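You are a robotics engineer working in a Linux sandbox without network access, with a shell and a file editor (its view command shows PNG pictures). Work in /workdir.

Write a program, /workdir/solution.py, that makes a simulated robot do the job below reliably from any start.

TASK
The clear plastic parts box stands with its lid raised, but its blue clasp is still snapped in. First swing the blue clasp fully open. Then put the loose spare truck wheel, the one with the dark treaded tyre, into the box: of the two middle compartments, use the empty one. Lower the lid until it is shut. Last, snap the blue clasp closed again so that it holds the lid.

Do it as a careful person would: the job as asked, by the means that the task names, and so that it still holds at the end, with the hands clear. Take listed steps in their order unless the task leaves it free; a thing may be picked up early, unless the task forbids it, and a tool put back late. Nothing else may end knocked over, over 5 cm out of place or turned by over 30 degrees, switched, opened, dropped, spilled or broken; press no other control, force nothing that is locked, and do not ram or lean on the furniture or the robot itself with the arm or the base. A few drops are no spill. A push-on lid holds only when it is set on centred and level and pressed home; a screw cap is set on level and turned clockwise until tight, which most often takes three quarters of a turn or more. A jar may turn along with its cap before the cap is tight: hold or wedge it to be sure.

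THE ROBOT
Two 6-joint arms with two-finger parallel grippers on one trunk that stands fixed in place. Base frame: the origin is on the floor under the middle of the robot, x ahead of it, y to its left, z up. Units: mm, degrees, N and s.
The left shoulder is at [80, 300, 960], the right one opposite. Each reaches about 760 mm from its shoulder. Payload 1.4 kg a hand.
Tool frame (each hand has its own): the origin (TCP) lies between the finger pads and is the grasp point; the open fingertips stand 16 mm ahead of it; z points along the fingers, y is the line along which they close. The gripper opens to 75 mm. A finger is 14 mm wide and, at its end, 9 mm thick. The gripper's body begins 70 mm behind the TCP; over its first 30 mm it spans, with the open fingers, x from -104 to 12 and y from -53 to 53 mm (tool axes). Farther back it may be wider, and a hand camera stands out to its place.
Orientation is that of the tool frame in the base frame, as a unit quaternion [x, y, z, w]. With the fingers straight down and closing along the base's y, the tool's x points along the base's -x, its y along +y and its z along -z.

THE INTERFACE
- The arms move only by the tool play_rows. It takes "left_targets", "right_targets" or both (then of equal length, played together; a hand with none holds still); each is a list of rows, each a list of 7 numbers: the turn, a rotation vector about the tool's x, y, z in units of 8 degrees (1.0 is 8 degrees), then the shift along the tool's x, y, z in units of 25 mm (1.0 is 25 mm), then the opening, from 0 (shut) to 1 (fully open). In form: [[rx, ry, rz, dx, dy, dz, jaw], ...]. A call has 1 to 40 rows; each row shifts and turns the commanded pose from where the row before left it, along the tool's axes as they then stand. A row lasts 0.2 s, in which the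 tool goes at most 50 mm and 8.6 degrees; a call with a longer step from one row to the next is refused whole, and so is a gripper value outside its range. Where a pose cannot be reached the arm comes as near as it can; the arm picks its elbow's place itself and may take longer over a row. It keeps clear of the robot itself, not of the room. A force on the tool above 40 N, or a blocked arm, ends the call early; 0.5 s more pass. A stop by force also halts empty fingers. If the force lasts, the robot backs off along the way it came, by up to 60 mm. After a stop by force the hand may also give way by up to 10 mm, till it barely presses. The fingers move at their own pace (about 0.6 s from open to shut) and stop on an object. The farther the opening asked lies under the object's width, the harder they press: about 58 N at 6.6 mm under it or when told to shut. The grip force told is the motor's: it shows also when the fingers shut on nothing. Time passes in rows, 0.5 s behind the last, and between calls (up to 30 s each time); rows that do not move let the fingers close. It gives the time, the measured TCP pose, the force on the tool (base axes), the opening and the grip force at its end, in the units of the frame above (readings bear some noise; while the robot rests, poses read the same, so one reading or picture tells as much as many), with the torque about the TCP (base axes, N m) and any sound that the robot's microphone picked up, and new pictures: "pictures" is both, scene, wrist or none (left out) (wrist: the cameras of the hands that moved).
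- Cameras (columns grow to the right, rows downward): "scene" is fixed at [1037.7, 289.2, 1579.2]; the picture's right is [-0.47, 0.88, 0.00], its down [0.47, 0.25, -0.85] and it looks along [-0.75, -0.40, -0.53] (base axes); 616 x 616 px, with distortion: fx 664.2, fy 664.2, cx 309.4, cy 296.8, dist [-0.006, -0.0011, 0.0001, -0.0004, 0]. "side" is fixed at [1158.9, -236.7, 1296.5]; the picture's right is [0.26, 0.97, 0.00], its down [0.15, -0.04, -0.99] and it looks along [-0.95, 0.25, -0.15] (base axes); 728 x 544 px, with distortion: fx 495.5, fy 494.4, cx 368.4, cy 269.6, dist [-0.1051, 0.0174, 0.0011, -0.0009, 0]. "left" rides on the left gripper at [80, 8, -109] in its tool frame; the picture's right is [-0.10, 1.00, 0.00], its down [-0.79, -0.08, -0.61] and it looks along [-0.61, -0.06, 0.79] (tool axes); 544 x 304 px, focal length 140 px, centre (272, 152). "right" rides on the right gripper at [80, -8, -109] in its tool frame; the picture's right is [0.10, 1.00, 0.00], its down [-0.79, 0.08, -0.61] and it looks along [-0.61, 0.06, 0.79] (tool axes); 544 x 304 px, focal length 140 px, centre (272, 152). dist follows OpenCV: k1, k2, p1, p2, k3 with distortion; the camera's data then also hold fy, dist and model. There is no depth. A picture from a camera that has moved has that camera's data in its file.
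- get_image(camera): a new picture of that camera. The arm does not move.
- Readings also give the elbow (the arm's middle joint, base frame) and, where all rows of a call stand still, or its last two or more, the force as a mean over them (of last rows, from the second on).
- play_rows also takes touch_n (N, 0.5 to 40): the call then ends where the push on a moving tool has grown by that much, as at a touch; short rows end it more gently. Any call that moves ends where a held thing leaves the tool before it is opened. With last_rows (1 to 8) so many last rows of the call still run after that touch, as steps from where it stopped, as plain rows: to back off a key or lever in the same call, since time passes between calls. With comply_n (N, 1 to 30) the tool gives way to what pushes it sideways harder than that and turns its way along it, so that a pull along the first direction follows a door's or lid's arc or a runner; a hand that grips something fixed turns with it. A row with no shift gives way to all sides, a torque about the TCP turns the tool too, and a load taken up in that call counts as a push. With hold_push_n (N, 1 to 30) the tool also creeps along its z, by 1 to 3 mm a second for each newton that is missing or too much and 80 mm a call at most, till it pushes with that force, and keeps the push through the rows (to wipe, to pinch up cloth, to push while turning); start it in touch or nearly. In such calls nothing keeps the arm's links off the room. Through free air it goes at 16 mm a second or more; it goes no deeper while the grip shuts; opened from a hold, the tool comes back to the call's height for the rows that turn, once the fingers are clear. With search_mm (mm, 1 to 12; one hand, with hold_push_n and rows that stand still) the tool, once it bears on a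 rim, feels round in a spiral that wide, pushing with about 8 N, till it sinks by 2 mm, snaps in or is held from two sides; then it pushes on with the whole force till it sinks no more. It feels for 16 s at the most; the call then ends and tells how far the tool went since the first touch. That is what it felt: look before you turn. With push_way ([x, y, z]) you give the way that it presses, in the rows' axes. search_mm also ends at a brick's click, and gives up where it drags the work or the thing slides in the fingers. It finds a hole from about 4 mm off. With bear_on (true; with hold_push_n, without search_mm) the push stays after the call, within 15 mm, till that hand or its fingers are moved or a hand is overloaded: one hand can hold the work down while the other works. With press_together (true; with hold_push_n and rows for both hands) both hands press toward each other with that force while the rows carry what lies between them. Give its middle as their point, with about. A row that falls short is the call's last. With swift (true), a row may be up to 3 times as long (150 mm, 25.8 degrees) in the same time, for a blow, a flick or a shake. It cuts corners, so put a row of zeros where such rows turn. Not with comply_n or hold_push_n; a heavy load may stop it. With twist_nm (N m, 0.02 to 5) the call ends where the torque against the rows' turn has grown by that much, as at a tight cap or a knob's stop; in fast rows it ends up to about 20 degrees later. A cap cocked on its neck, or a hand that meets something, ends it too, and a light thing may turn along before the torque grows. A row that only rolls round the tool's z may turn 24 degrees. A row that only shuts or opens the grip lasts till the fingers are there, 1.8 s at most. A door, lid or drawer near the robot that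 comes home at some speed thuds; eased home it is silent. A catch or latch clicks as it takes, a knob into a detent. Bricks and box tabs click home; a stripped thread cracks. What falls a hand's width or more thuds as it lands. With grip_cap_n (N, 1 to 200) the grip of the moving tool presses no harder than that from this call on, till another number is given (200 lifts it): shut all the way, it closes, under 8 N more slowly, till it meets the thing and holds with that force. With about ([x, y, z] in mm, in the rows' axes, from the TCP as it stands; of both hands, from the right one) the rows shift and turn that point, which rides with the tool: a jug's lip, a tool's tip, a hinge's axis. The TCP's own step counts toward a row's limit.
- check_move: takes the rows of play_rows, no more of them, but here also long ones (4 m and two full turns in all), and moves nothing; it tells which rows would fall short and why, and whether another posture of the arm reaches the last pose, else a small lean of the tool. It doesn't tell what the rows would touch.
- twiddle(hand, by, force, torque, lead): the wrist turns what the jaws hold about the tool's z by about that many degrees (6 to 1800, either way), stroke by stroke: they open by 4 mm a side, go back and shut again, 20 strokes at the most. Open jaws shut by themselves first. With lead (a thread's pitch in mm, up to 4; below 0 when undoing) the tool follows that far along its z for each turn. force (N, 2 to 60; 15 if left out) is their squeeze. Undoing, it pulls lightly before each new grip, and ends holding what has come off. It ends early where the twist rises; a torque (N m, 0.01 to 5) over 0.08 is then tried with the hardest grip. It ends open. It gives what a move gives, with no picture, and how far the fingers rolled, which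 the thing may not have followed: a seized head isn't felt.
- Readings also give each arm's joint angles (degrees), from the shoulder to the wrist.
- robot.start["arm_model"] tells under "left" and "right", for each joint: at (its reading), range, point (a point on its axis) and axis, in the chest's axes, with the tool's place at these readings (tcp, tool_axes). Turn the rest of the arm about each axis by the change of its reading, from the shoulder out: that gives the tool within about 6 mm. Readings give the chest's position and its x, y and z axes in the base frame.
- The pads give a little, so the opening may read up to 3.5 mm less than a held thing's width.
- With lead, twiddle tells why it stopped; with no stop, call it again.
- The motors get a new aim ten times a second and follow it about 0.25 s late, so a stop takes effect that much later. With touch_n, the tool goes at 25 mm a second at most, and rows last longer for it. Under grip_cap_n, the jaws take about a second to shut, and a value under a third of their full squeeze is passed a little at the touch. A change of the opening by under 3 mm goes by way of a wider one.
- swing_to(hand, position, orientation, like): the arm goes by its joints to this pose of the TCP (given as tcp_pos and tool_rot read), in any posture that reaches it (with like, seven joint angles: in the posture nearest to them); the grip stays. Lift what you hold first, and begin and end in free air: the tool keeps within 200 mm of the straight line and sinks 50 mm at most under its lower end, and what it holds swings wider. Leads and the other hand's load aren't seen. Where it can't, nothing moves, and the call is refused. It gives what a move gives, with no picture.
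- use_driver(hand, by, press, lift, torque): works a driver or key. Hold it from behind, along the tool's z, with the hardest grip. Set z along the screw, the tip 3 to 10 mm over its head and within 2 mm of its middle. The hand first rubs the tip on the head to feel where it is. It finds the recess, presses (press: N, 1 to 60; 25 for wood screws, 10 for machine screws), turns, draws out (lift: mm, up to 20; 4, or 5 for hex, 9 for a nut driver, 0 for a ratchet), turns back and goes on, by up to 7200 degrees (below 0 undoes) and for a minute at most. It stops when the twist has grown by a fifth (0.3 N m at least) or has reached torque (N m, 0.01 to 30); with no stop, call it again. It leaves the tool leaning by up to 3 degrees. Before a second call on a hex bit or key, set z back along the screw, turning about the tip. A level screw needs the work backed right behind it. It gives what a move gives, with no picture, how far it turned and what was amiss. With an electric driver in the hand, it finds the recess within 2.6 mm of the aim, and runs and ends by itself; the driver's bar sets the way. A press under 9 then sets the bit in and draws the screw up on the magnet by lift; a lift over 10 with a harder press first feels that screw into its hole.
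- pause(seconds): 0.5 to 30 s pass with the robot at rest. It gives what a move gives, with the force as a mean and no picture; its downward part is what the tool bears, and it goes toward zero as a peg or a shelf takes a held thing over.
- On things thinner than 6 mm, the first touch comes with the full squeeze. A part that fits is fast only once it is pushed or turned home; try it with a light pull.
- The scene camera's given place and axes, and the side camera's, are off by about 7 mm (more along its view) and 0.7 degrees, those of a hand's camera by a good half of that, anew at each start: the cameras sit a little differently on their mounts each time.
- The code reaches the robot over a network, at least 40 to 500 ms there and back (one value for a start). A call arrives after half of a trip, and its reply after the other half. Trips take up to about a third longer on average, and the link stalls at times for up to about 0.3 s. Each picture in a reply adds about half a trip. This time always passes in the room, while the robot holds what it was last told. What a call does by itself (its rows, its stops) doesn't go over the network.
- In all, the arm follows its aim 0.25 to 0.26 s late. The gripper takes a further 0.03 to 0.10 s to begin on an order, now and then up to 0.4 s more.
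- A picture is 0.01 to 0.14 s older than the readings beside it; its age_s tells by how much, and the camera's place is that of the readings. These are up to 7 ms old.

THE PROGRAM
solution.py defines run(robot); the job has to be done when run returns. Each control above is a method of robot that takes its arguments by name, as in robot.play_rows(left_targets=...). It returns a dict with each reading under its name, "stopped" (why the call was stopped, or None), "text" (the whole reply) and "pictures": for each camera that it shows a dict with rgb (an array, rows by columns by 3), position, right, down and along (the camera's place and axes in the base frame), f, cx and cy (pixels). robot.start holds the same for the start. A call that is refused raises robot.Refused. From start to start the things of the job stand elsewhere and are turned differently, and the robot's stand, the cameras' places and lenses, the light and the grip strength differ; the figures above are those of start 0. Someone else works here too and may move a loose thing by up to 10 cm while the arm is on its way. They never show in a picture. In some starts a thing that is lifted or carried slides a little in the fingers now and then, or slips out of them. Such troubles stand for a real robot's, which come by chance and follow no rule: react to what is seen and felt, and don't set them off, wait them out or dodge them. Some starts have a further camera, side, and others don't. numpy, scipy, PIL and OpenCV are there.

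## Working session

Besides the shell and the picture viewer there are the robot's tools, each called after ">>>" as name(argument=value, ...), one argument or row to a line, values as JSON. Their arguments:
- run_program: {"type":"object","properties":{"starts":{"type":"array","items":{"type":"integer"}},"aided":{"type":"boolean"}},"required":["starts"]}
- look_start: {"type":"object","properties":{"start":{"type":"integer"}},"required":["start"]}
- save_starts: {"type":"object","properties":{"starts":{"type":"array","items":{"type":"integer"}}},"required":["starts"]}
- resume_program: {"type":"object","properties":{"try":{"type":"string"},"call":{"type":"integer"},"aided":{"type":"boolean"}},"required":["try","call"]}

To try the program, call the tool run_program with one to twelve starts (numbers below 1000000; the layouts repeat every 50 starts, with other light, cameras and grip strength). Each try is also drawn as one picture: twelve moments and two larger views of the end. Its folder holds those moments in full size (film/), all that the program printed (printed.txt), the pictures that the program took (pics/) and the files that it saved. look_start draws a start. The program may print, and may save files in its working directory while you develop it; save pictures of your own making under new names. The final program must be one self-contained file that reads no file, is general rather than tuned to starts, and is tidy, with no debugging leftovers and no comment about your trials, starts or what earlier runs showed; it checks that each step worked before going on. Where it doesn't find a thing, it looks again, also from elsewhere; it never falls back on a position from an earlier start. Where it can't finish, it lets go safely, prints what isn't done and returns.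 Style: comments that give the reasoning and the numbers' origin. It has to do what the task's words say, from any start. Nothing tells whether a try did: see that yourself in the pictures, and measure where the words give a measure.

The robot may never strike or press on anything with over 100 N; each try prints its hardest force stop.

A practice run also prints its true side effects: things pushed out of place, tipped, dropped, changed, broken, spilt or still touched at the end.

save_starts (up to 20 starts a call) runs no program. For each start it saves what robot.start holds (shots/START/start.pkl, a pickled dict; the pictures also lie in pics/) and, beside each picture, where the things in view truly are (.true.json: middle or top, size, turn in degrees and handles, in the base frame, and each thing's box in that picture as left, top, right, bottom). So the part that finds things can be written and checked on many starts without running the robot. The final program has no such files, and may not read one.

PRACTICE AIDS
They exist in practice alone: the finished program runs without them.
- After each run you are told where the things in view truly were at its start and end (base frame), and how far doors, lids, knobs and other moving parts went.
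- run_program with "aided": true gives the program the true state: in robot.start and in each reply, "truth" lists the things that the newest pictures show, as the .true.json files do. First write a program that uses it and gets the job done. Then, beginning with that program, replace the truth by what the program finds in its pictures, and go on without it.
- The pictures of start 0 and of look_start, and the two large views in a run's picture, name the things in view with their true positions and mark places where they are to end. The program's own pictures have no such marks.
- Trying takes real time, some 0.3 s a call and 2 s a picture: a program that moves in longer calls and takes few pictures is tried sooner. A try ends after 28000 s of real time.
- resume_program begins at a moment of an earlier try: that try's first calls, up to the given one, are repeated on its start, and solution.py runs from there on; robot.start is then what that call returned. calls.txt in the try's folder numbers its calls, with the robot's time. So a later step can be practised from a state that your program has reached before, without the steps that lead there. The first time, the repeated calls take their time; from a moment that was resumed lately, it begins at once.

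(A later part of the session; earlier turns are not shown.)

>>> run_program(
  starts=[2],
  aided=true,
)

```text
start 2: the program ran to its end; ended at 180 s after 96 calls; force stops 0; side effects: none; picture: runs/009_start2/film.png
truly, at the start (base frame, mm): parts box clasp middle [457.0, 70.0, 891.0], turned to 0.0 degrees (shut 0.0, open 70.0); spare truck wheel middle [626.0, 257.0, 874.0], turned -167.0 degrees; middle right compartment top [542.0, -57.0, 863.0], turned -148.0 degrees; parts box lid middle [650.0, -145.0, 1042.0], turned to 85.0 degrees (shut 0.0, open 105.0); washer middle [494.0, 58.0, 865.0], turned -147.0 degrees; nut middle [579.0, 96.0, 868.0], turned -147.0 degrees; nut middle [568.0, 71.0, 868.0], turned -122.0 degrees; washer middle [491.0, 24.0, 865.0], turned -147.0 degrees; nut middle [558.0, 45.0, 868.0], turned -97.0 degrees; washer middle [489.0, -11.0, 865.0], turned -147.0 degrees; clear parts box middle [580.0, -33.0, 878.0], turned -148.0 degrees; blue spare wheel hub middle [666.0, -115.0, 873.0], turned -127.0 degrees; ball bearing middle [612.0, -25.0, 867.0], turned -147.0 degrees; grey spare wheel hub middle [671.0, -65.0, 873.0], turned -147.0 degrees; ball bearing middle [626.0, 8.0, 867.0], turned -147.0 degrees; sponge middle [795.0, -300.0, 876.0]
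truly, at the end (base frame, mm): parts box clasp middle [421.0, 52.0, 879.0], turned to 70.0 degrees (shut 0.0, open 70.0); spare truck wheel middle [626.0, 257.0, 874.0], turned -167.0 degrees; middle right compartment top [525.0, -66.0, 863.0], turned -141.0 degrees; parts box lid middle [558.0, -36.0, 898.0], turned to -0.0 degrees (shut 0.0, open 105.0); washer middle [462.0, 42.0, 865.0], turned -139.0 degrees; washer middle [464.0, 7.0, 865.0], turned -139.0 degrees; washer middle [467.0, -27.0, 865.0], turned -139.0 degrees; nut middle [528.0, 37.0, 868.0], turned -89.0 degrees; nut middle [535.0, 64.0, 868.0], turned -114.0 degrees; nut middle [542.0, 90.0, 868.0], turned -139.0 degrees; clear parts box middle [560.0, -38.0, 878.0], turned -141.0 degrees; ball bearing middle [601.0, 9.0, 867.0], turned -139.0 degrees; ball bearing middle [590.0, -26.0, 867.0], turned -139.0 degrees; grey spare wheel hub middle [654.0, -57.0, 873.0], turned -139.0 degrees; blue spare wheel hub middle [656.0, -107.0, 873.0], turned -119.0 degrees; white USB test lamp middle [797.0, 198.0, 864.0], turned 105.0 degrees
truly, parts that move: parts box clasp turns from 0 (shut) to 70 (open) degrees: 0 at the start, 0 to 70 on the way, 70 at the end; parts box lid turns from 0 (shut) to 105 (open) degrees: 85 at the start, -0 to 85 on the way, -0 at the end
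```

```bash
cd /workdir; cat runs/009_start2/dbg.txt | sed 's/wheel.*//; s/, 878.0//; s/\.0\b//g; s/  */ /g' | cut -c1-200
```

```text
3 over at [186. 52.2 105.8] F [ 1. -1. -0.3] w 74.8 True 531 0.50 [ 3.8 2.7 2.8 0.3 1.5 -0.7] clasp 0 lid 85 box [580, -33] -148 
5 near at [169.8 50.7 69. ] F [ 5.8 1.8 -0.3] w 39.7 True 542 0.48 [-1.3 -0.2 -1. -0. 0.4 -0.1] clasp 0 lid 85 box [580, -33] -148 
11 at at [156.3 49.9 46.6] F [ 5.3 3.9 -1.3] w 39.7 
12 grip at [156.6 49.4 46.3] F [-0.9 -0.9 0.7] w 21.9 
13 turned at [167.4 47.9 31.4] F [-2.3 -1.3 -0.2] w 22 
17 near at [171.3 50.8 66.6] F [-1.5 -2. 1.3] w 39.8 True 522 0.46 [ 0.1 -0. 0.1 -0.1 0. 0. ] clasp 36.7 lid 84.8 box [580, -33] -148 
20 at at [161.6 49.8 40. ] F [ 0. -0.5 1.1] w 39.8 
21 grip at [162.1 50.2 38.2] F [2.4 1. 1. ] w 21.9 
22 turned at [165.5 48.5 21.3] F [-0.7 -0.4 3.4] w 22 
26 opened at [203.9 51.7 83.5] F [ 5.3 3. -2. ] w 39.6 True 387 0.37 [-0.8 0.2 2.8 0.4 0. -0.5] clasp 70 lid 84.7 box [581, -34] -148 
30 r at [-61.5 173.5 165.7] F [-0.5 0.8 -2. ] w 75 True 658 0.51 [-3.4 0.6 -4. -1. -2.1 2.8] clasp 70 lid 84.7 box [581, -34] -148 
axes [[ -1. 0. -0.3 119.3]
 [ 0.2 0.4 -0.9 88.9]
 [ 0.1 -0.9 -0.4 49.5]]
margins [33, 49, 67, 68, 60, 50, 42]
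32 r2 at [-145.7 119.8 312.4] F [ 0.4 -0.9 1.9] w 75 False 245 0.81 [ 1.3 -3.4 -16.5 -0.7 2.5 -2.1] clasp 70 lid 84.7 box [581, -34] -148 
36 r3 at [-120. 66.1 296.7] F [ 3. 4.5 -3.7] w 25.8 True 268 0.81 [ 1.3 0.4 -8.8 -0.6 1.5 -2. ] clasp 70 lid 84.7 box [581, -34] -148 
38 lid10 at [111.4 83. 90.6] F [-2. 0.6 2.8] w 26.2 True 1005 0.82 [-0.4 -5. 6.6 3.1 -1. 3.8] clasp 70 lid 9.5 box [581, -34] -148 
41 lid4 at [116.6 84.2 64.7] F [-0.7 0.1 1.9] w 26.2 True 866 0.73 [-0.2 -0.8 -0.8 -0.1 0.1 0.3] clasp 70 lid 3.6 box [581, -34] -148 
48 lid2 at [119.2 88.1 60. ] F [ 0.7 -0.4 3.3] w 25.9 True 768 0.66 [ 0.4 0.5 -0.1 -0.7 -0.1 0.1] clasp 70 lid 2.3 box [581, -34] -148 
50 out at [119.1 88.5 60. ] F [ 0.8 -4.9 0.8] w 25.8 True 770 0.66 [ 0.1 -0.1 -1.4 0.2 -0.2 -0. ] clasp 70 lid 2.3 box [580, -34] -148 
52 out at [119. 88.9 60. ] F [ 1. -4.5 1.2] w 25.8 True 747 0.63 [ 0.7 1.3 -2.5 0.1 -0.6 -0.3] clasp 70 lid 2.2 box [578, -34] -147 
54 out at [119.2 89.1 60.1] F [-0.6 -4.9 0.8] w 25.8 True 742 0.63 [ 1. 1.2 -4. 0. -0.7 -0.2] clasp 70 lid 2.2 box [575, -34] -146 
56 out at [119.4 89.4 60.1] F [ 0.4 -5.4 -0.3] w 25.8 True 782 0.65 [ 1.4 2. -4.3 0. -1. -0.4] clasp 70 lid 2.2 box [572, -34] -145 
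 !call 57 {'heard': 'thud'}
59 r at [ 5.9 186. 148.7] F [ 1. 1. -2.8] w 25.9 True 836 0.70 [ 9.7 -8.6 -3.6 -5.2 2.5 -5.5] clasp 70 lid -0 box [556, -36] -141 
61 look at [189.7 38.6 74.9] F [-1.4 -2. 1.6] w 74.9 True 409 0.38 [ 8.2 -12.6 -6.1 -2.1 -0.2 -4.4] clasp 70 lid -0 box [556, -36] -141 
63 near at [181.2 43.5 37.4] F [-6. -4.6 -1.9] w 39.7 True 425 0.43 [ 7.6 -4.8 -10.1 2.2 -3.1 3. ] clasp 70 lid -0 box [556, -36] -141 
66 at at [173.6 50.4 26.1] F [ 1.1 -0.7 3.2] w 39.7 
67 grip at [172.3 49.9 27. ] F [ 0.2 -0.4 1.1] w 0.2 
68 turned at [168.8 51.9 40.3] F [ 5.8 2.3 -0.7] w 0.2 
72 look at [208. 21.4 59.3] F [-5.1 -3.2 0.9] w 0.1 True 435 0.48 [-10.3 -26.6 13.5 -5. 3.4 -4. ] clasp 70 lid -0 box [556, -36] -141 
79 pre at [173.4 54.8 24.2] F [ 2.1 0.7 -1.2] w 0.1 True 472 0.46 [ 6.4 5.6 -8.9 2.5 -2.4 2.2] clasp 70 lid -0 box [559, -37] -141 
81 push35 at [177.4 52.3 27.4] F [-1.1 0.3 -1.6] w 0.1 True 434 0.44 [ 0.1 1.8 -1.8 1.1 1.9 1.1] clasp 70 lid -0 box [559, -37] -141 
83 push25 at [172.9 50.4 31.7] F [-1.1 0.7 -3.3] w 0.1 True 388 0.38 [ 0.1 0. -3.4 0.2 1.8 0.2] clasp 70 lid -0 box [559, -37] -141 
85 push15 at [183.2 52.9 39.2] F [-0.1 0.9 -2.4] w 0.1 True 498 0.51 [-6.9 2.8 8.5 -2. 2.8 -0.6] clasp 70 lid -0 box [559, -37] -141 
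87 push7 at [178.7 42.8 48.2] F [ 4.4 2.2 -0.5] w 0.1 True 595 0.58 [-4.2 -6.2 6.1 -1.4 3. -0.6] clasp 70 lid -0 box [559, -37] -141 
89 push0 at [169.8 49.1 42.9] F [2.3 1. 0.8] w 0.1 True 631 0.58 [ 2.4 -1.5 -0.2 -0.8 -2.3 -0.4] clasp 70 lid -0 box [559, -37] -141 
91 push0 at [165.2 56.6 39.8] F [3.3 1.7 1.3] w 0.1 True 557 0.49 [ 1.2 6.1 -2. -0.3 -0.6 -0.4] clasp 70 lid -0 box [559, -37] -141 
93 push0 at [165.7 50.8 41.1] F [4.9 3.2 0.4] w 0.1 True 581 0.52 [-0.7 -1.6 2.5 0.2 0.2 0.3] clasp 70 lid -0 box [560, -38] -141 
96 end at [173.5 47.8 89.9] F [ 8. 3.8 -2.1] w 0.1 True 502 0.41 [-2.3 -2.6 -1.6 2.4 -4. -2.6] clasp 70 lid -0 box [560, -38] -141 
```

```bash
cd /workdir; ls; ls dev runs; wc -l dev/*.py solution.py; nproc
```

```text
__pycache__
dev
mk.sh
pics
runs
shots
solution.py
start0
tmp
tools_ov.py
dev:
base0.py
dbg.py
hook.py
kin.py
mont.py
p1_geom.py
p2_view.py
p3_fing.py
p4_arm.py
vis0.py

runs:
002_start1
005_start2
006_start2
007_start15
007_start6
008_start2
009_start2
   44 dev/base0.py
   22 dev/dbg.py
   28 dev/hook.py
   30 dev/kin.py
   12 dev/mont.py
  114 dev/p1_geom.py
  152 dev/p2_view.py
   20 dev/p3_fing.py
  161 dev/p4_arm.py
   38 dev/vis0.py
  531 solution.py
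 1152 total
2
```

```bash
cd /workdir; cat dev/p1_geom.py dev/p2_view.py
```

```text
"""Open the parts box's clasp, stow the spare wheel, lower the lid, snap the clasp shut.

Units are mm and degrees. Poses are 4x4 matrices.

Box frame: origin on the bench under the middle of the box, u along the box
from the hinge to the clasp, v across it toward the clasp's side, z up.

The arms' readings are several mm and degrees off, more than a 22 mm clasp
allows. So each hand finds its own true pose by fitting the box's wireframe
in its camera, and every fine move is a correction of what that fit shows.
"""
import cv2
import numpy as np
from scipy.ndimage import map_coordinates
from scipy.optimize import least_squares
from scipy.spatial.transform import Rotation

# The box is 285 x 180 x 36 mm. These are the middle lines of its 2.4 mm rims.
RIM_U, RIM_V, RIM_Z, FOOT_Z = 141.3, 88.8, 35.0, 1.1
DIVIDER_U, DIVIDER_Z = 47.5, 34.3
FLOOR_Z = 3.5
HINGE = np.array([-144.0, 0.0, 37.0])
LID_LENGTH = 286.5

rng = np.random.default_rng(0)


class Failed(Exception):
    """A step could not be brought about."""


# ---------------------------------------------------------------- geometry

def pose(position=(0, 0, 0), rotation=np.eye(3)):
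    T = np.eye(4)
    T[:3, :3], T[:3, 3] = rotation, position
    return T


def turn(axis, degrees):
    return Rotation.from_euler(axis, degrees, degrees=True).as_matrix()


def inv(T):
    return pose(-T[:3, :3].T @ T[:3, 3], T[:3, :3].T)


def apply(T, points):
    """Points moved by one pose, or by each of a stack of poses."""
    points = np.asarray(points, float)
    if T.ndim == 2:
        return points @ T[:3, :3].T + T[:3, 3]
    return points @ T[:, :3, :3].transpose(0, 2, 1) + T[:, None, :3, 3]


def motion(steps):
    """Poses from rows of [shift, rotation vector]."""
    steps = np.asarray(steps, float)
    T = np.zeros(steps.shape[:-1] + (4, 4))
    T[..., :3, :3] = Rotation.from_rotvec(steps[..., 3:], degrees=True).as_matrix()
    T[..., :3, 3], T[..., 3, 3] = steps[..., :3], 1
    return T


def step_of(T):
    return np.r_[T[:3, 3], Rotation.from_matrix(T[:3, :3]).as_rotvec(degrees=True)]


def unit(vectors):
    return vectors / np.maximum(np.linalg.norm(vectors, axis=-1, keepdims=True), 1e-9)


def heading(vector):
    return np.degrees(np.arctan2(vector[1], vector[0]))


def wrap(degrees):
    return (degrees + 180) % 360 - 180


class Wires:
    """Straight edges, sampled as points that each stand for a short stretch."""

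    def __init__(self, edges, spacing=12.0):
        self.edges = np.array(edges, float)
        points, stretches = [], []
        for a, b in self.edges:
            n = max(2, int(np.linalg.norm(b - a) / spacing))
            points.append(a + (b - a) * (np.arange(n)[:, None] + 0.5) / n)
            stretches.append(np.tile((b - a) / n, (n, 1)))
        self.points, self.stretches = np.vstack(points), np.vstack(stretches)


def tray_edges():
    U, V = RIM_U, RIM_V
    edges = [[(-U, 0, DIVIDER_Z), (U, 0, DIVIDER_Z)]]
    edges += [[(u, -V, DIVIDER_Z), (u, V, DIVIDER_Z)] for u in (-DIVIDER_U, DIVIDER_U)]
    for z in (FOOT_Z, RIM_Z):
        edges += [[(u, -V, z), (u, V, z)] for u in (-U, U)]
        edges += [[(-U, v, z), (U, v, z)] for v in (-V, V)]
    return edges


def lid_pose(angle):
    """The lid's frame: origin on the hinge, x along the lid, z out of its top."""
    return pose(HINGE, turn('y', -angle))


def lid_edges(angle):
    V, L = RIM_V, LID_LENGTH
    corners = apply(lid_pose(angle), [(20, V, 0), (L, V, 0), (L, -V, 0), (20, -V, 0)])
    return [corners[i:i + 2] for i in range(3)]


# ------------------------------------------------------------------ vision

def rim_lines(rgb):
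    """An image in which the box's rims are bright lines, and where they can be.

    The rims are bluish and all behind them is warm or grey, so blue minus red
    shows them evenly, whether lit, glinting or overexposed. They are never
    dark, as the fingertips are.
    """
    grey = cv2.GaussianBlur(rgb.mean(2), (0, 0), 0.7)
    return cv2.GaussianBlur(rgb[..., 2] - rgb[..., 0], (0, 0), 0.6), grey > 0.33 * np.percentile(grey, 90)


def outline_lines(rgb):
    """An image in which the outlines of dark things are bright lines, scaled like the rims."""
    grey = cv2.GaussianBlur(rgb.mean(2), (0, 0), 0.6)
    grey *= 200 / np.percentile(grey, 90)
    dark = cv2.erode(grey, np.ones((5, 5))) < 90
    return np.hypot(*np.gradient(grey)) * dark / 5, dark


class View:
    """One picture with its camera, and the search for known edges in it."""

    DIRECTIONS = 12

    def __init__(self, picture, lines=rim_lines):
        self.picture = picture
        self.rgb = picture['rgb'].astype(np.float32)
        self.height, self.width = self.rgb.shape[:2]
        axes = np.array([picture['right'], picture['down'], picture['along']]).T
        self.pose = pose(picture['position'], Rotation.from_matrix(axes).as_matrix())
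        self.f = np.array([picture['f'], picture.get('fy', picture['f'])])
        self.centre = np.array([picture['cx'], picture['cy']])
        self.dist = np.array(picture.get('dist', np.zeros(5)), float)
        self.lines, self.valid = lines(self.rgb)
        self._ridges = {}

    def project(self, points):
        """Pixels of points given in the camera's frame; far outside if behind it."""
        depth = points[..., 2:]
        xy = np.where(depth > 10, points[..., :2] / np.maximum(depth, 10), 1e3)
        if self.dist.any():
            k1, k2, p1, p2, k3 = self.dist
            x, y = xy[..., 0], xy[..., 1]
            r = np.minimum(x * x + y * y, 1.5)
            g = 1 + r * (k1 + r * (k2 + r * k3))
            xy = np.stack([x * g + 2 * p1 * x * y + p2 * (r + 2 * x * x),
                           y * g + p1 * (r + 2 * y * y) + 2 * p2 * x * y], -1)
        return xy * self.f + self.centre

    def ray(self, pixel):
        """The unit ray through a pixel, in the camera's frame."""
        ray = np.r_[(np.asarray(pixel, float) - self.centre) / self.f, 1.0]
        for _ in range(5):
            ray[:2] += (pixel - self.project(ray * 100)) / self.f
        return unit(ray)

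    def inside(self, pixels, margin=3):
        return ((pixels >= margin) & (pixels < (self.width - margin, self.height - margin))).all(-1)

    def ridges(self, blur):
        """Per line direction: how much each pixel looks like a rim (0 to 1)."""
        if not self._ridges:
            along, maps = np.arange(-4, 4.1, 0.5), []
            for angle in np.arange(self.DIRECTIONS) * np.pi / self.DIRECTIONS:
                t = np.array([np.cos(angle), np.sin(angle)])
                lines = []
                for side in (0, -3, 3):
                    xy = 8 + along[:, None] * t + side * np.array([-t[1], t[0]])
                    grid = np.maximum(0, 1 - abs(np.arange(17) - xy[:, :, None]))
                    kernel = np.float32(grid[:, 1].T @ grid[:, 0] / len(along))
                    lines.append(cv2.filter2D(self.lines, -1, kernel))
                # Rims stand 4 to 20 levels above both sides; the grain is about 1.
                maps.append(self.valid * np.clip((lines[0] - np.maximum(*lines[1:]) - 0.7) / 3.5, 0, 1))
            self._ridges[0] = np.array(maps, np.float32)
        if blur not in self._ridges:
            self._ridges[blur] = np.array([cv2.GaussianBlur(m, (0, 0), blur) * max(1, blur)
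                                           for m in self._ridges[0]]).clip(0, 1)
        return self._ridges[blur]

    def trace(self, T, wires):
        """Where the wires lie in the picture: pixels, and pixel stretches."""
        pixels = self.project(apply(T, wires.points))
        return pixels, self.project(apply(T, wires.points + 0.1 * wires.stretches)) * 10 - pixels * 10

    def support(self, T, wires, blur=0):
        """Pixels of rim found along the wires at pose(s) T, and pixels of wire in view."""
        pixels, stretches = self.trace(T, wires)
        length = np.minimum(np.linalg.norm(stretches, axis=-1), 14) * self.inside(pixels)
        way = np.arctan2(stretches[..., 1], stretches[..., 0]) * self.DIRECTIONS / np.pi
        x, y = (np.rint(pixels[..., i].clip(0, n - 1)).astype(int)
                for i, n in enumerate((self.width, self.height)))
        found = self.ridges(blur)[np.rint(way).astype(int) % self.DIRECTIONS, y, x]
        return (found * length).sum(-1), length.sum(-1)

    def rim_points(self, T, wires, reach):
        """The nearest rim across each wire point: indices, pixels, normals and weights."""
        pixels, stretches = self.trace(T, wires)
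        index = np.flatnonzero(self.inside(pixels, 5))
        pixels, stretches = pixels[index], stretches[index]
        t = unit(stretches)
        normal = t[:, ::-1] * (-1, 1)
        across = np.arange(-reach - 2.5, reach + 2.6, 0.5)
        grid = (pixels[:, None, None] + normal[:, None, None] * across[:, None, None]
                + t[:, None, None] * np.arange(-3, 4)[:, None])
        profile = map_coordinates(self.lines, [grid[..., 1], grid[..., 0]], order=1, mode='nearest').mean(2)
        left, middle, right, across = profile[:, :-10], profile[:, 5:-5], profile[:, 10:], across[5:-5]
        bump, clear = middle - (left + right) / 2, middle - np.maximum(left, right)
        best = np.argmax(np.minimum(bump, 4 + 0.3 * bump) * (clear > 0.5) * np.exp(-0.5 * (across / reach) ** 2), 1)
        rows, k = np.arange(len(index)), best.clip(1, len(across) - 2)
        a, b, c = (bump[rows, k + d] for d in (-1, 0, 1))
        offset = across[k] + 0.5 * np.clip(0.5 * (a - c) / np.minimum(a - 2 * b + c, -1e-3), -1, 1)
        good = (clear[rows, k] > 1.5) & (k == best)
        weight = np.sqrt(np.minimum(np.linalg.norm(stretches, axis=1), 7) / 7)
        return index[good], (pixels + normal * offset[:, None])[good], normal[good], weight[good]

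    def polish(self, place, spread, start, wires, reaches):
        """Least squares on the rims. place(x) is the box in the camera; x has the prior 0 +- spread."""
        x, covariance = start.copy(), np.diag(spread ** 2)
        nudges = np.vstack([np.zeros(6), 0.01 * np.eye(6)])
        for reach in reaches:
            index, pixels, normal, weight = self.rim_points(place(x), wires, reach)
            for _ in range(3):
                misses = ((self.project(apply(place(x + nudges), wires.points[index])) - pixels) * normal).sum(-1)
                slope = (misses[1:] - misses[0]).T / 0.01
                # Rim points are good to 0.4 px; far ones are other lines and count little.
                w = (weight / 0.4) ** 2 / (1 + (misses[0] / (0.22 * reach)) ** 2)
                covariance = np.linalg.inv(slope.T * w @ slope + np.diag(spread ** -2.0))
                x -= covariance @ (slope.T * w @ misses[0] + x / spread ** 2)
        return x, covariance

    def fit(self, place, spread, wires):
        """The best x for place(x): a coarse-to-fine search over the prior, then a polish."""
        spread = np.asarray(spread, float)
        coarse = Wires(wires.edges, 24.0)

        def worth(x, wires, blur):
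            found, length = self.support(place(x), wires, blur)
            return found - 0.15 * length - 4 * ((x / spread) ** 2).sum(-1)

        xs = rng.normal(size=(5000, 6)) * spread
        for blur, keep, shake in ((4, 60, 0.3), (2.5, 30, 0.15), (1.5, 6, 0)):
            xs = xs[np.argsort(-worth(xs, coarse, blur))[:keep]]
            if shake:
                xs = np.vstack([xs, np.repeat(xs, 40, 0) + rng.normal(size=(40 * keep, 6)) * spread * shake])
        fits = [self.polish(place, spread, x, wires, (5, 4, 3, 2, 2)) for x in [np.zeros(6), *xs]]
        x, covariance = max(fits, key=lambda fit: worth(fit[0], wires, 0))
        found, length = self.support(place(x), wires)
        return x, covariance, found, found / max(length, 1)
```

```bash
cd /workdir; cat dev/p3_fing.py dev/p4_arm.py dev/hook.py dev/dbg.py mk.sh
```

```text
# The outline of the left hand's fingers as its camera sees them, as chains of
# tool-frame points with the jaws shut (triangulated from pictures at several
# openings). The right hand is its mirror image.
FINGER_OUTLINES = {
    -1: [[(6.9, -2.7, 13.4), (3.9, -9.3, -8.0), (7.8, -23.9, -54.4), (6.8, -24.9, -62.0), (-16.6, -19.4, -65.6)],
         [(-3.5, 0.9, 14.8), (-55.2, -2.8, -40.1)]],
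    +1: [[(7.1, 3.1, 13.4), (6.1, 8.2, -10.9), (10.8, 20.6, -52.7), (5.6, 24.5, -59.2)],
         [(-4.8, -0.1, 14.5), (-44.3, 2.3, -29.8)], [(7.4, -29.9, -64.2), (5.3, 4.1, -62.7)]]}


def finger_wires(side, opening):
    mirror = (1, 1 if side == 'left' else -1, 1)
    edges = []
    for sign, chains in FINGER_OUTLINES.items():
        for chain in chains:
            chain = (np.array(chain) + (0, sign * opening / 2, 0)) * mirror
            edges += list(zip(chain[:-1], chain[1:]))
    return Wires(edges, 4.0)


# -------------------------------------------------------------------- arms

def hand_axes(yaw, pitch, roll=0.0):
    """Tool axes with the fingers leaning `pitch` from straight down toward `yaw`."""
    return turn('z', yaw) @ turn('y', 180 - pitch) @ turn('z', roll)


def between(a, b, shift, spin):
    """Poses on the straight way from a to b, at most `shift` mm and `spin` degrees apart."""
    move, rotation = b[:3, 3] - a[:3, 3], step_of(inv(a) @ b)[3:]
    n = int(np.ceil(max(np.linalg.norm(move) / shift, np.linalg.norm(rotation) / spin, 1e-3)))
    return [pose(a[:3, 3] + move * k / n, a[:3, :3] @ motion(np.r_[0, 0, 0, rotation * k / n])[:3, :3])
            for k in range(1, n + 1)]


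class Chain:
    """An arm's kinematics, to pick poses and ways that its joints can take."""

    def __init__(self, start, side):
        model = start['arm_model'][side]
        chest = pose(start['chest position'], np.array(start['chest axes']).T)
        self.used = [i for i, axis in enumerate(model['axis']) if any(axis)]
        self.axes = unit(np.array(model['axis'])[self.used] @ chest[:3, :3].T)
        self.points = apply(chest, model['point'])[self.used]
        self.rest = np.array(model['at'])[self.used]
        self.low, self.high = np.array(model['range'])[self.used].T
        self.tool = chest @ pose(model['tcp'], Rotation.from_matrix(np.array(model['tool_axes']).T).as_matrix())
        self.base = self.points[0]

    def forward(self, joints):
        """The tool's pose, and each joint's axis and place."""
        turns = Rotation.from_rotvec(self.axes * (joints - self.rest)[:, None], degrees=True).as_matrix()
        T, axes, points = np.eye(4), [], []
        for R, axis, point in zip(turns, self.axes, self.points):
            axes.append(T[:3, :3] @ axis)
            points.append(apply(T, point))
            T = T @ pose(point - R @ point, R)
        return T @ self.tool, np.array(axes), np.array(points)

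    def solve(self, goal):
        """Joints for a pose, and the degrees left to the nearest limit (below 0: out of reach)."""
        joints = self.rest.copy()
        joints[0] += self.axes[0, 2] * wrap(heading(goal[:3, 3] - self.base) - heading(self.tool[:3, 3] - self.base))
        for _ in range(25):
            T, axes, points = self.forward(joints)
            # A radian counts as 200 mm, the length of the hand.
            miss = np.r_[goal[:3, 3] - T[:3, 3], 200 * np.radians(step_of(goal @ inv(T))[3:])]
            if np.linalg.norm(miss) < 0.1:
                return joints, min((joints - self.low).min(), (self.high - joints).min())
            J = np.vstack([np.cross(axes, T[:3, 3] - points).T, 200 * axes.T])
            change = np.degrees(np.linalg.solve(J.T @ J + 30 * np.eye(6), J.T @ miss))
            joints = joints + change * min(1, 25 / abs(change).max())
        return joints, -np.linalg.norm(miss)


class Arm:
    """One arm. Goals are true poses in the base frame; `error` turns a reading into one."""

    def __init__(self, robot, side):
        self.robot, self.side = robot, side
        self.chain = Chain(robot.start, side)
        self.take(robot.start)
        self.aim = self.read.copy()
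        self.error = np.eye(4)
        self.jaw = 75.0
        self.told_mount = inv(self.read) @ View(robot.start['pictures'][side]).pose
        self.mount, self.mount_fits = self.told_mount, []
        self.located = False

    def take(self, reply):
        side = self.side
        self.reply = reply
        self.read = pose(reply[side + '_tcp_pos'], Rotation.from_quat(reply[side + '_tool_rot']).as_matrix())
        self.opening = reply[side + '_gripper_width']
        self.force = np.array(reply[side + '_contact_force'])

    @property
    def pose(self):
        return self.read @ self.error

    def margin(self, goal):
        return self.chain.solve(goal @ inv(self.error))[1]

    def play(self, aims, jaw=None, **options):
        """Send the aim along these poses. False if the arm was stopped or fell short."""
        self.jaw = self.jaw if jaw is None else jaw
        for first in range(0, len(aims), 40):
            rows = []
            for aim in aims[first:first + 40]:
                step = step_of(inv(self.aim) @ aim)
                rows.append([*(step[3:] / 8).tolist(), *(step[:3] / 25).tolist(), self.jaw / 75])
                self.aim = aim
            self.take(self.robot.play_rows(**{self.side + '_targets': rows}, **options))
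            short = any(key.startswith(self.side + ' hand') for key in self.reply)
            if self.reply['stopped'] or short:
                self.aim = self.read.copy()
                return False
        return True

    def follow(self, goals, speed=25.0, jaw=None, **options):
        """Straight from goal to goal, `speed` mm a row."""
        aims = [self.aim]
        for goal in goals:
            aims += between(aims[-1], goal @ inv(self.error), speed, min(7.0, speed / 1.5))
        return self.play(aims[1:], jaw, **options)

    def travel(self, goal, jaw=None):
        """Through free air by the joints, so that no limit is met on the way."""
        start, end = self.chain.solve(self.aim)[0], self.chain.solve(goal @ inv(self.error))[0]
        n = int(abs(end - start).max() / 3.5) + 2
        eased = (1 - np.cos(np.linspace(0, np.pi, n + 1)[1:])) / 2
        goals = [self.chain.forward(start + (end - start) * s)[0] @ self.error for s in eased]
        return self.follow(goals[:-1] + [goal], 40.0, jaw)

    def grip(self, jaw, force=200, rows=4):
        self.play([self.aim] * rows, jaw, grip_cap_n=force)

    def nudge(self, shift, speed=8.0, **options):
        """Shift the aim, keeping whatever lead it has over the soft joints."""
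        return self.play(between(self.aim, pose(shift) @ self.aim, speed, 7.0), **options)

    def settle(self, goal, tolerance=1.0, tries=5):
        """Work off the few mm by which friction leaves the tool short of a goal."""
        for _ in range(tries):
            miss = goal[:3, 3] - self.pose[:3, 3]
            if np.linalg.norm(miss) < tolerance:
                break
            self.nudge(miss * min(0.9, 8 / np.linalg.norm(miss)))
        return np.linalg.norm(goal[:3, 3] - self.pose[:3, 3])

    def picture(self):
        return self.robot.get_image(camera=self.side)['pictures'][self.side]

    def calibrate(self, picture):
        """Find the camera's true seat (some 4 mm off) from the empty fingers' outline."""
        x, _, _, share = View(picture, outline_lines).fit(
            lambda x: inv(self.told_mount) @ motion(x), (4, 3, 4, 0.3, 0.3, 0.3), finger_wires(self.side, self.opening))
        if share > 0.5:
            self.mount_fits.append(x)
            mount = inv(motion(np.median(self.mount_fits, 0))) @ self.told_mount
            self.error = self.error @ self.mount @ inv(mount) if self.located else self.error
            self.mount = mount

    def locate(self, box, wires, picture=None):
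        """Learn the hand's true pose from the box's rims. Gives the view and the box in it, or None."""
        view = View(picture or self.picture())
        in_tool = inv(self.pose) @ box

        def place(x):
            return inv(self.mount) @ motion(x) @ in_tool

        for shift, spin in [(6, 1.5)] * self.located + [(14, 3.5)] * 2:
            x, covariance, found, share = view.fit(place, [shift] * 3 + [spin] * 3, wires)
            self.quality = (found, share, np.sqrt(np.trace(covariance[:3, :3])), x)
            if found > 250 and share > 0.33:
                self.error = self.error @ inv(motion(x))
                self.located = True
                return view, place(x)
        return None


import pickle
np.set_printoptions(precision=1, suppress=True, linewidth=170)
LOG=[];_F=open('dbg.txt','w')
def say(*a):
    print(*a,file=_F,flush=True)
class Rec:
    def __init__(s,robot): s._r=robot;s.start=robot.start;s.Refused=robot.Refused;LOG.append(dict(robot.start,call='start'));s.n=0
    def __getattr__(s,name):
        f=getattr(s._r,name)
        def g(**k):
            r=f(**k);s.n+=1;LOG.append(dict(r,call=name,args=k,n=s.n))
            ex={a:b for a,b in r.items() if not any(a.endswith(e) for e in('tcp_pos','tool_rot','contact_force','ft_torque','gripper_width','gripper_force','joint angles','elbow','mean force','z of')) and a not in('text','pictures','truth','time_s','chest position','chest axes','taken') and b}
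            if ex: say('   !call',s.n,ex)
            return r
        return g
def save_log(): pickle.dump(LOG,open('log.pkl','wb'))
def truth(r,name):
    for t in r.get('truth',[]):
        if name in t['name']: return t
def truth_box(r):
    b=truth(r,'clear parts box')
    return pose([*b['centre'][:2],860],turn('z',b['yaw']-90))
def state():
    t={}
    for r in LOG:
        for x in r.get('truth',[]): t[x['name']]=x
    g=lambda n,k:t.get(n,{}).get(k)
    return 'clasp %s lid %s box %s %s wheel %s'%(g('parts box clasp','now'),g('parts box lid','now'),g('clear parts box','centre'),g('clear parts box','yaw'),g('spare truck wheel','centre'))
import pickle,json,glob
np.set_printoptions(precision=1, suppress=True, linewidth=170)
def draw(view,T,edges,sc=2,col=(0,0,255),im=None):
    if im is None: im=cv2.resize(view.picture['rgb'][:,:,::-1].copy(),None,fx=sc,fy=sc,interpolation=cv2.INTER_CUBIC)
    w=Wires(edges,8)
    for p in view.project(apply(T,w.points)):
        if view.inside(p,0): cv2.circle(im,tuple(np.rint((p+.5)*sc-.5).astype(int).tolist()),1,col,-1)
    return im
def sheet(ims,cols,path):
    H=max(i.shape[0] for i in ims);Wd=max(i.shape[1] for i in ims)
    ims=[cv2.copyMakeBorder(i,0,H-i.shape[0],0,Wd-i.shape[1],0) for i in ims]
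    while len(ims)%cols: ims.append(ims[0]*0)
    cv2.imwrite(path,np.vstack([np.hstack(ims[r:r+cols]) for r in range(0,len(ims),cols)]))
def true_things(i):
    T={}
    for f in glob.glob(f'/workdir/shots/{i}/pics/*.true.json'):
        for t in json.load(open(f))['things']: T.setdefault(t['name'],t)
    return T
def true_box(i):
    b=true_things(i%50)['clear parts box']
    return pose([*b['centre'][:2],860],turn('z',b['yaw']-90))
def read_pose(r,h): return pose(r[h+'_tcp_pos'],Rotation.from_quat(r[h+'_tool_rot']).as_matrix())
#!/bin/bash
# experiment build: library + hook + stdin
cd /workdir; cat dev/p1_geom.py dev/p2_view.py dev/p3_fing.py dev/p4_arm.py $EXTRA dev/hook.py - > solution.py; python3 -m py_compile solution.py
```

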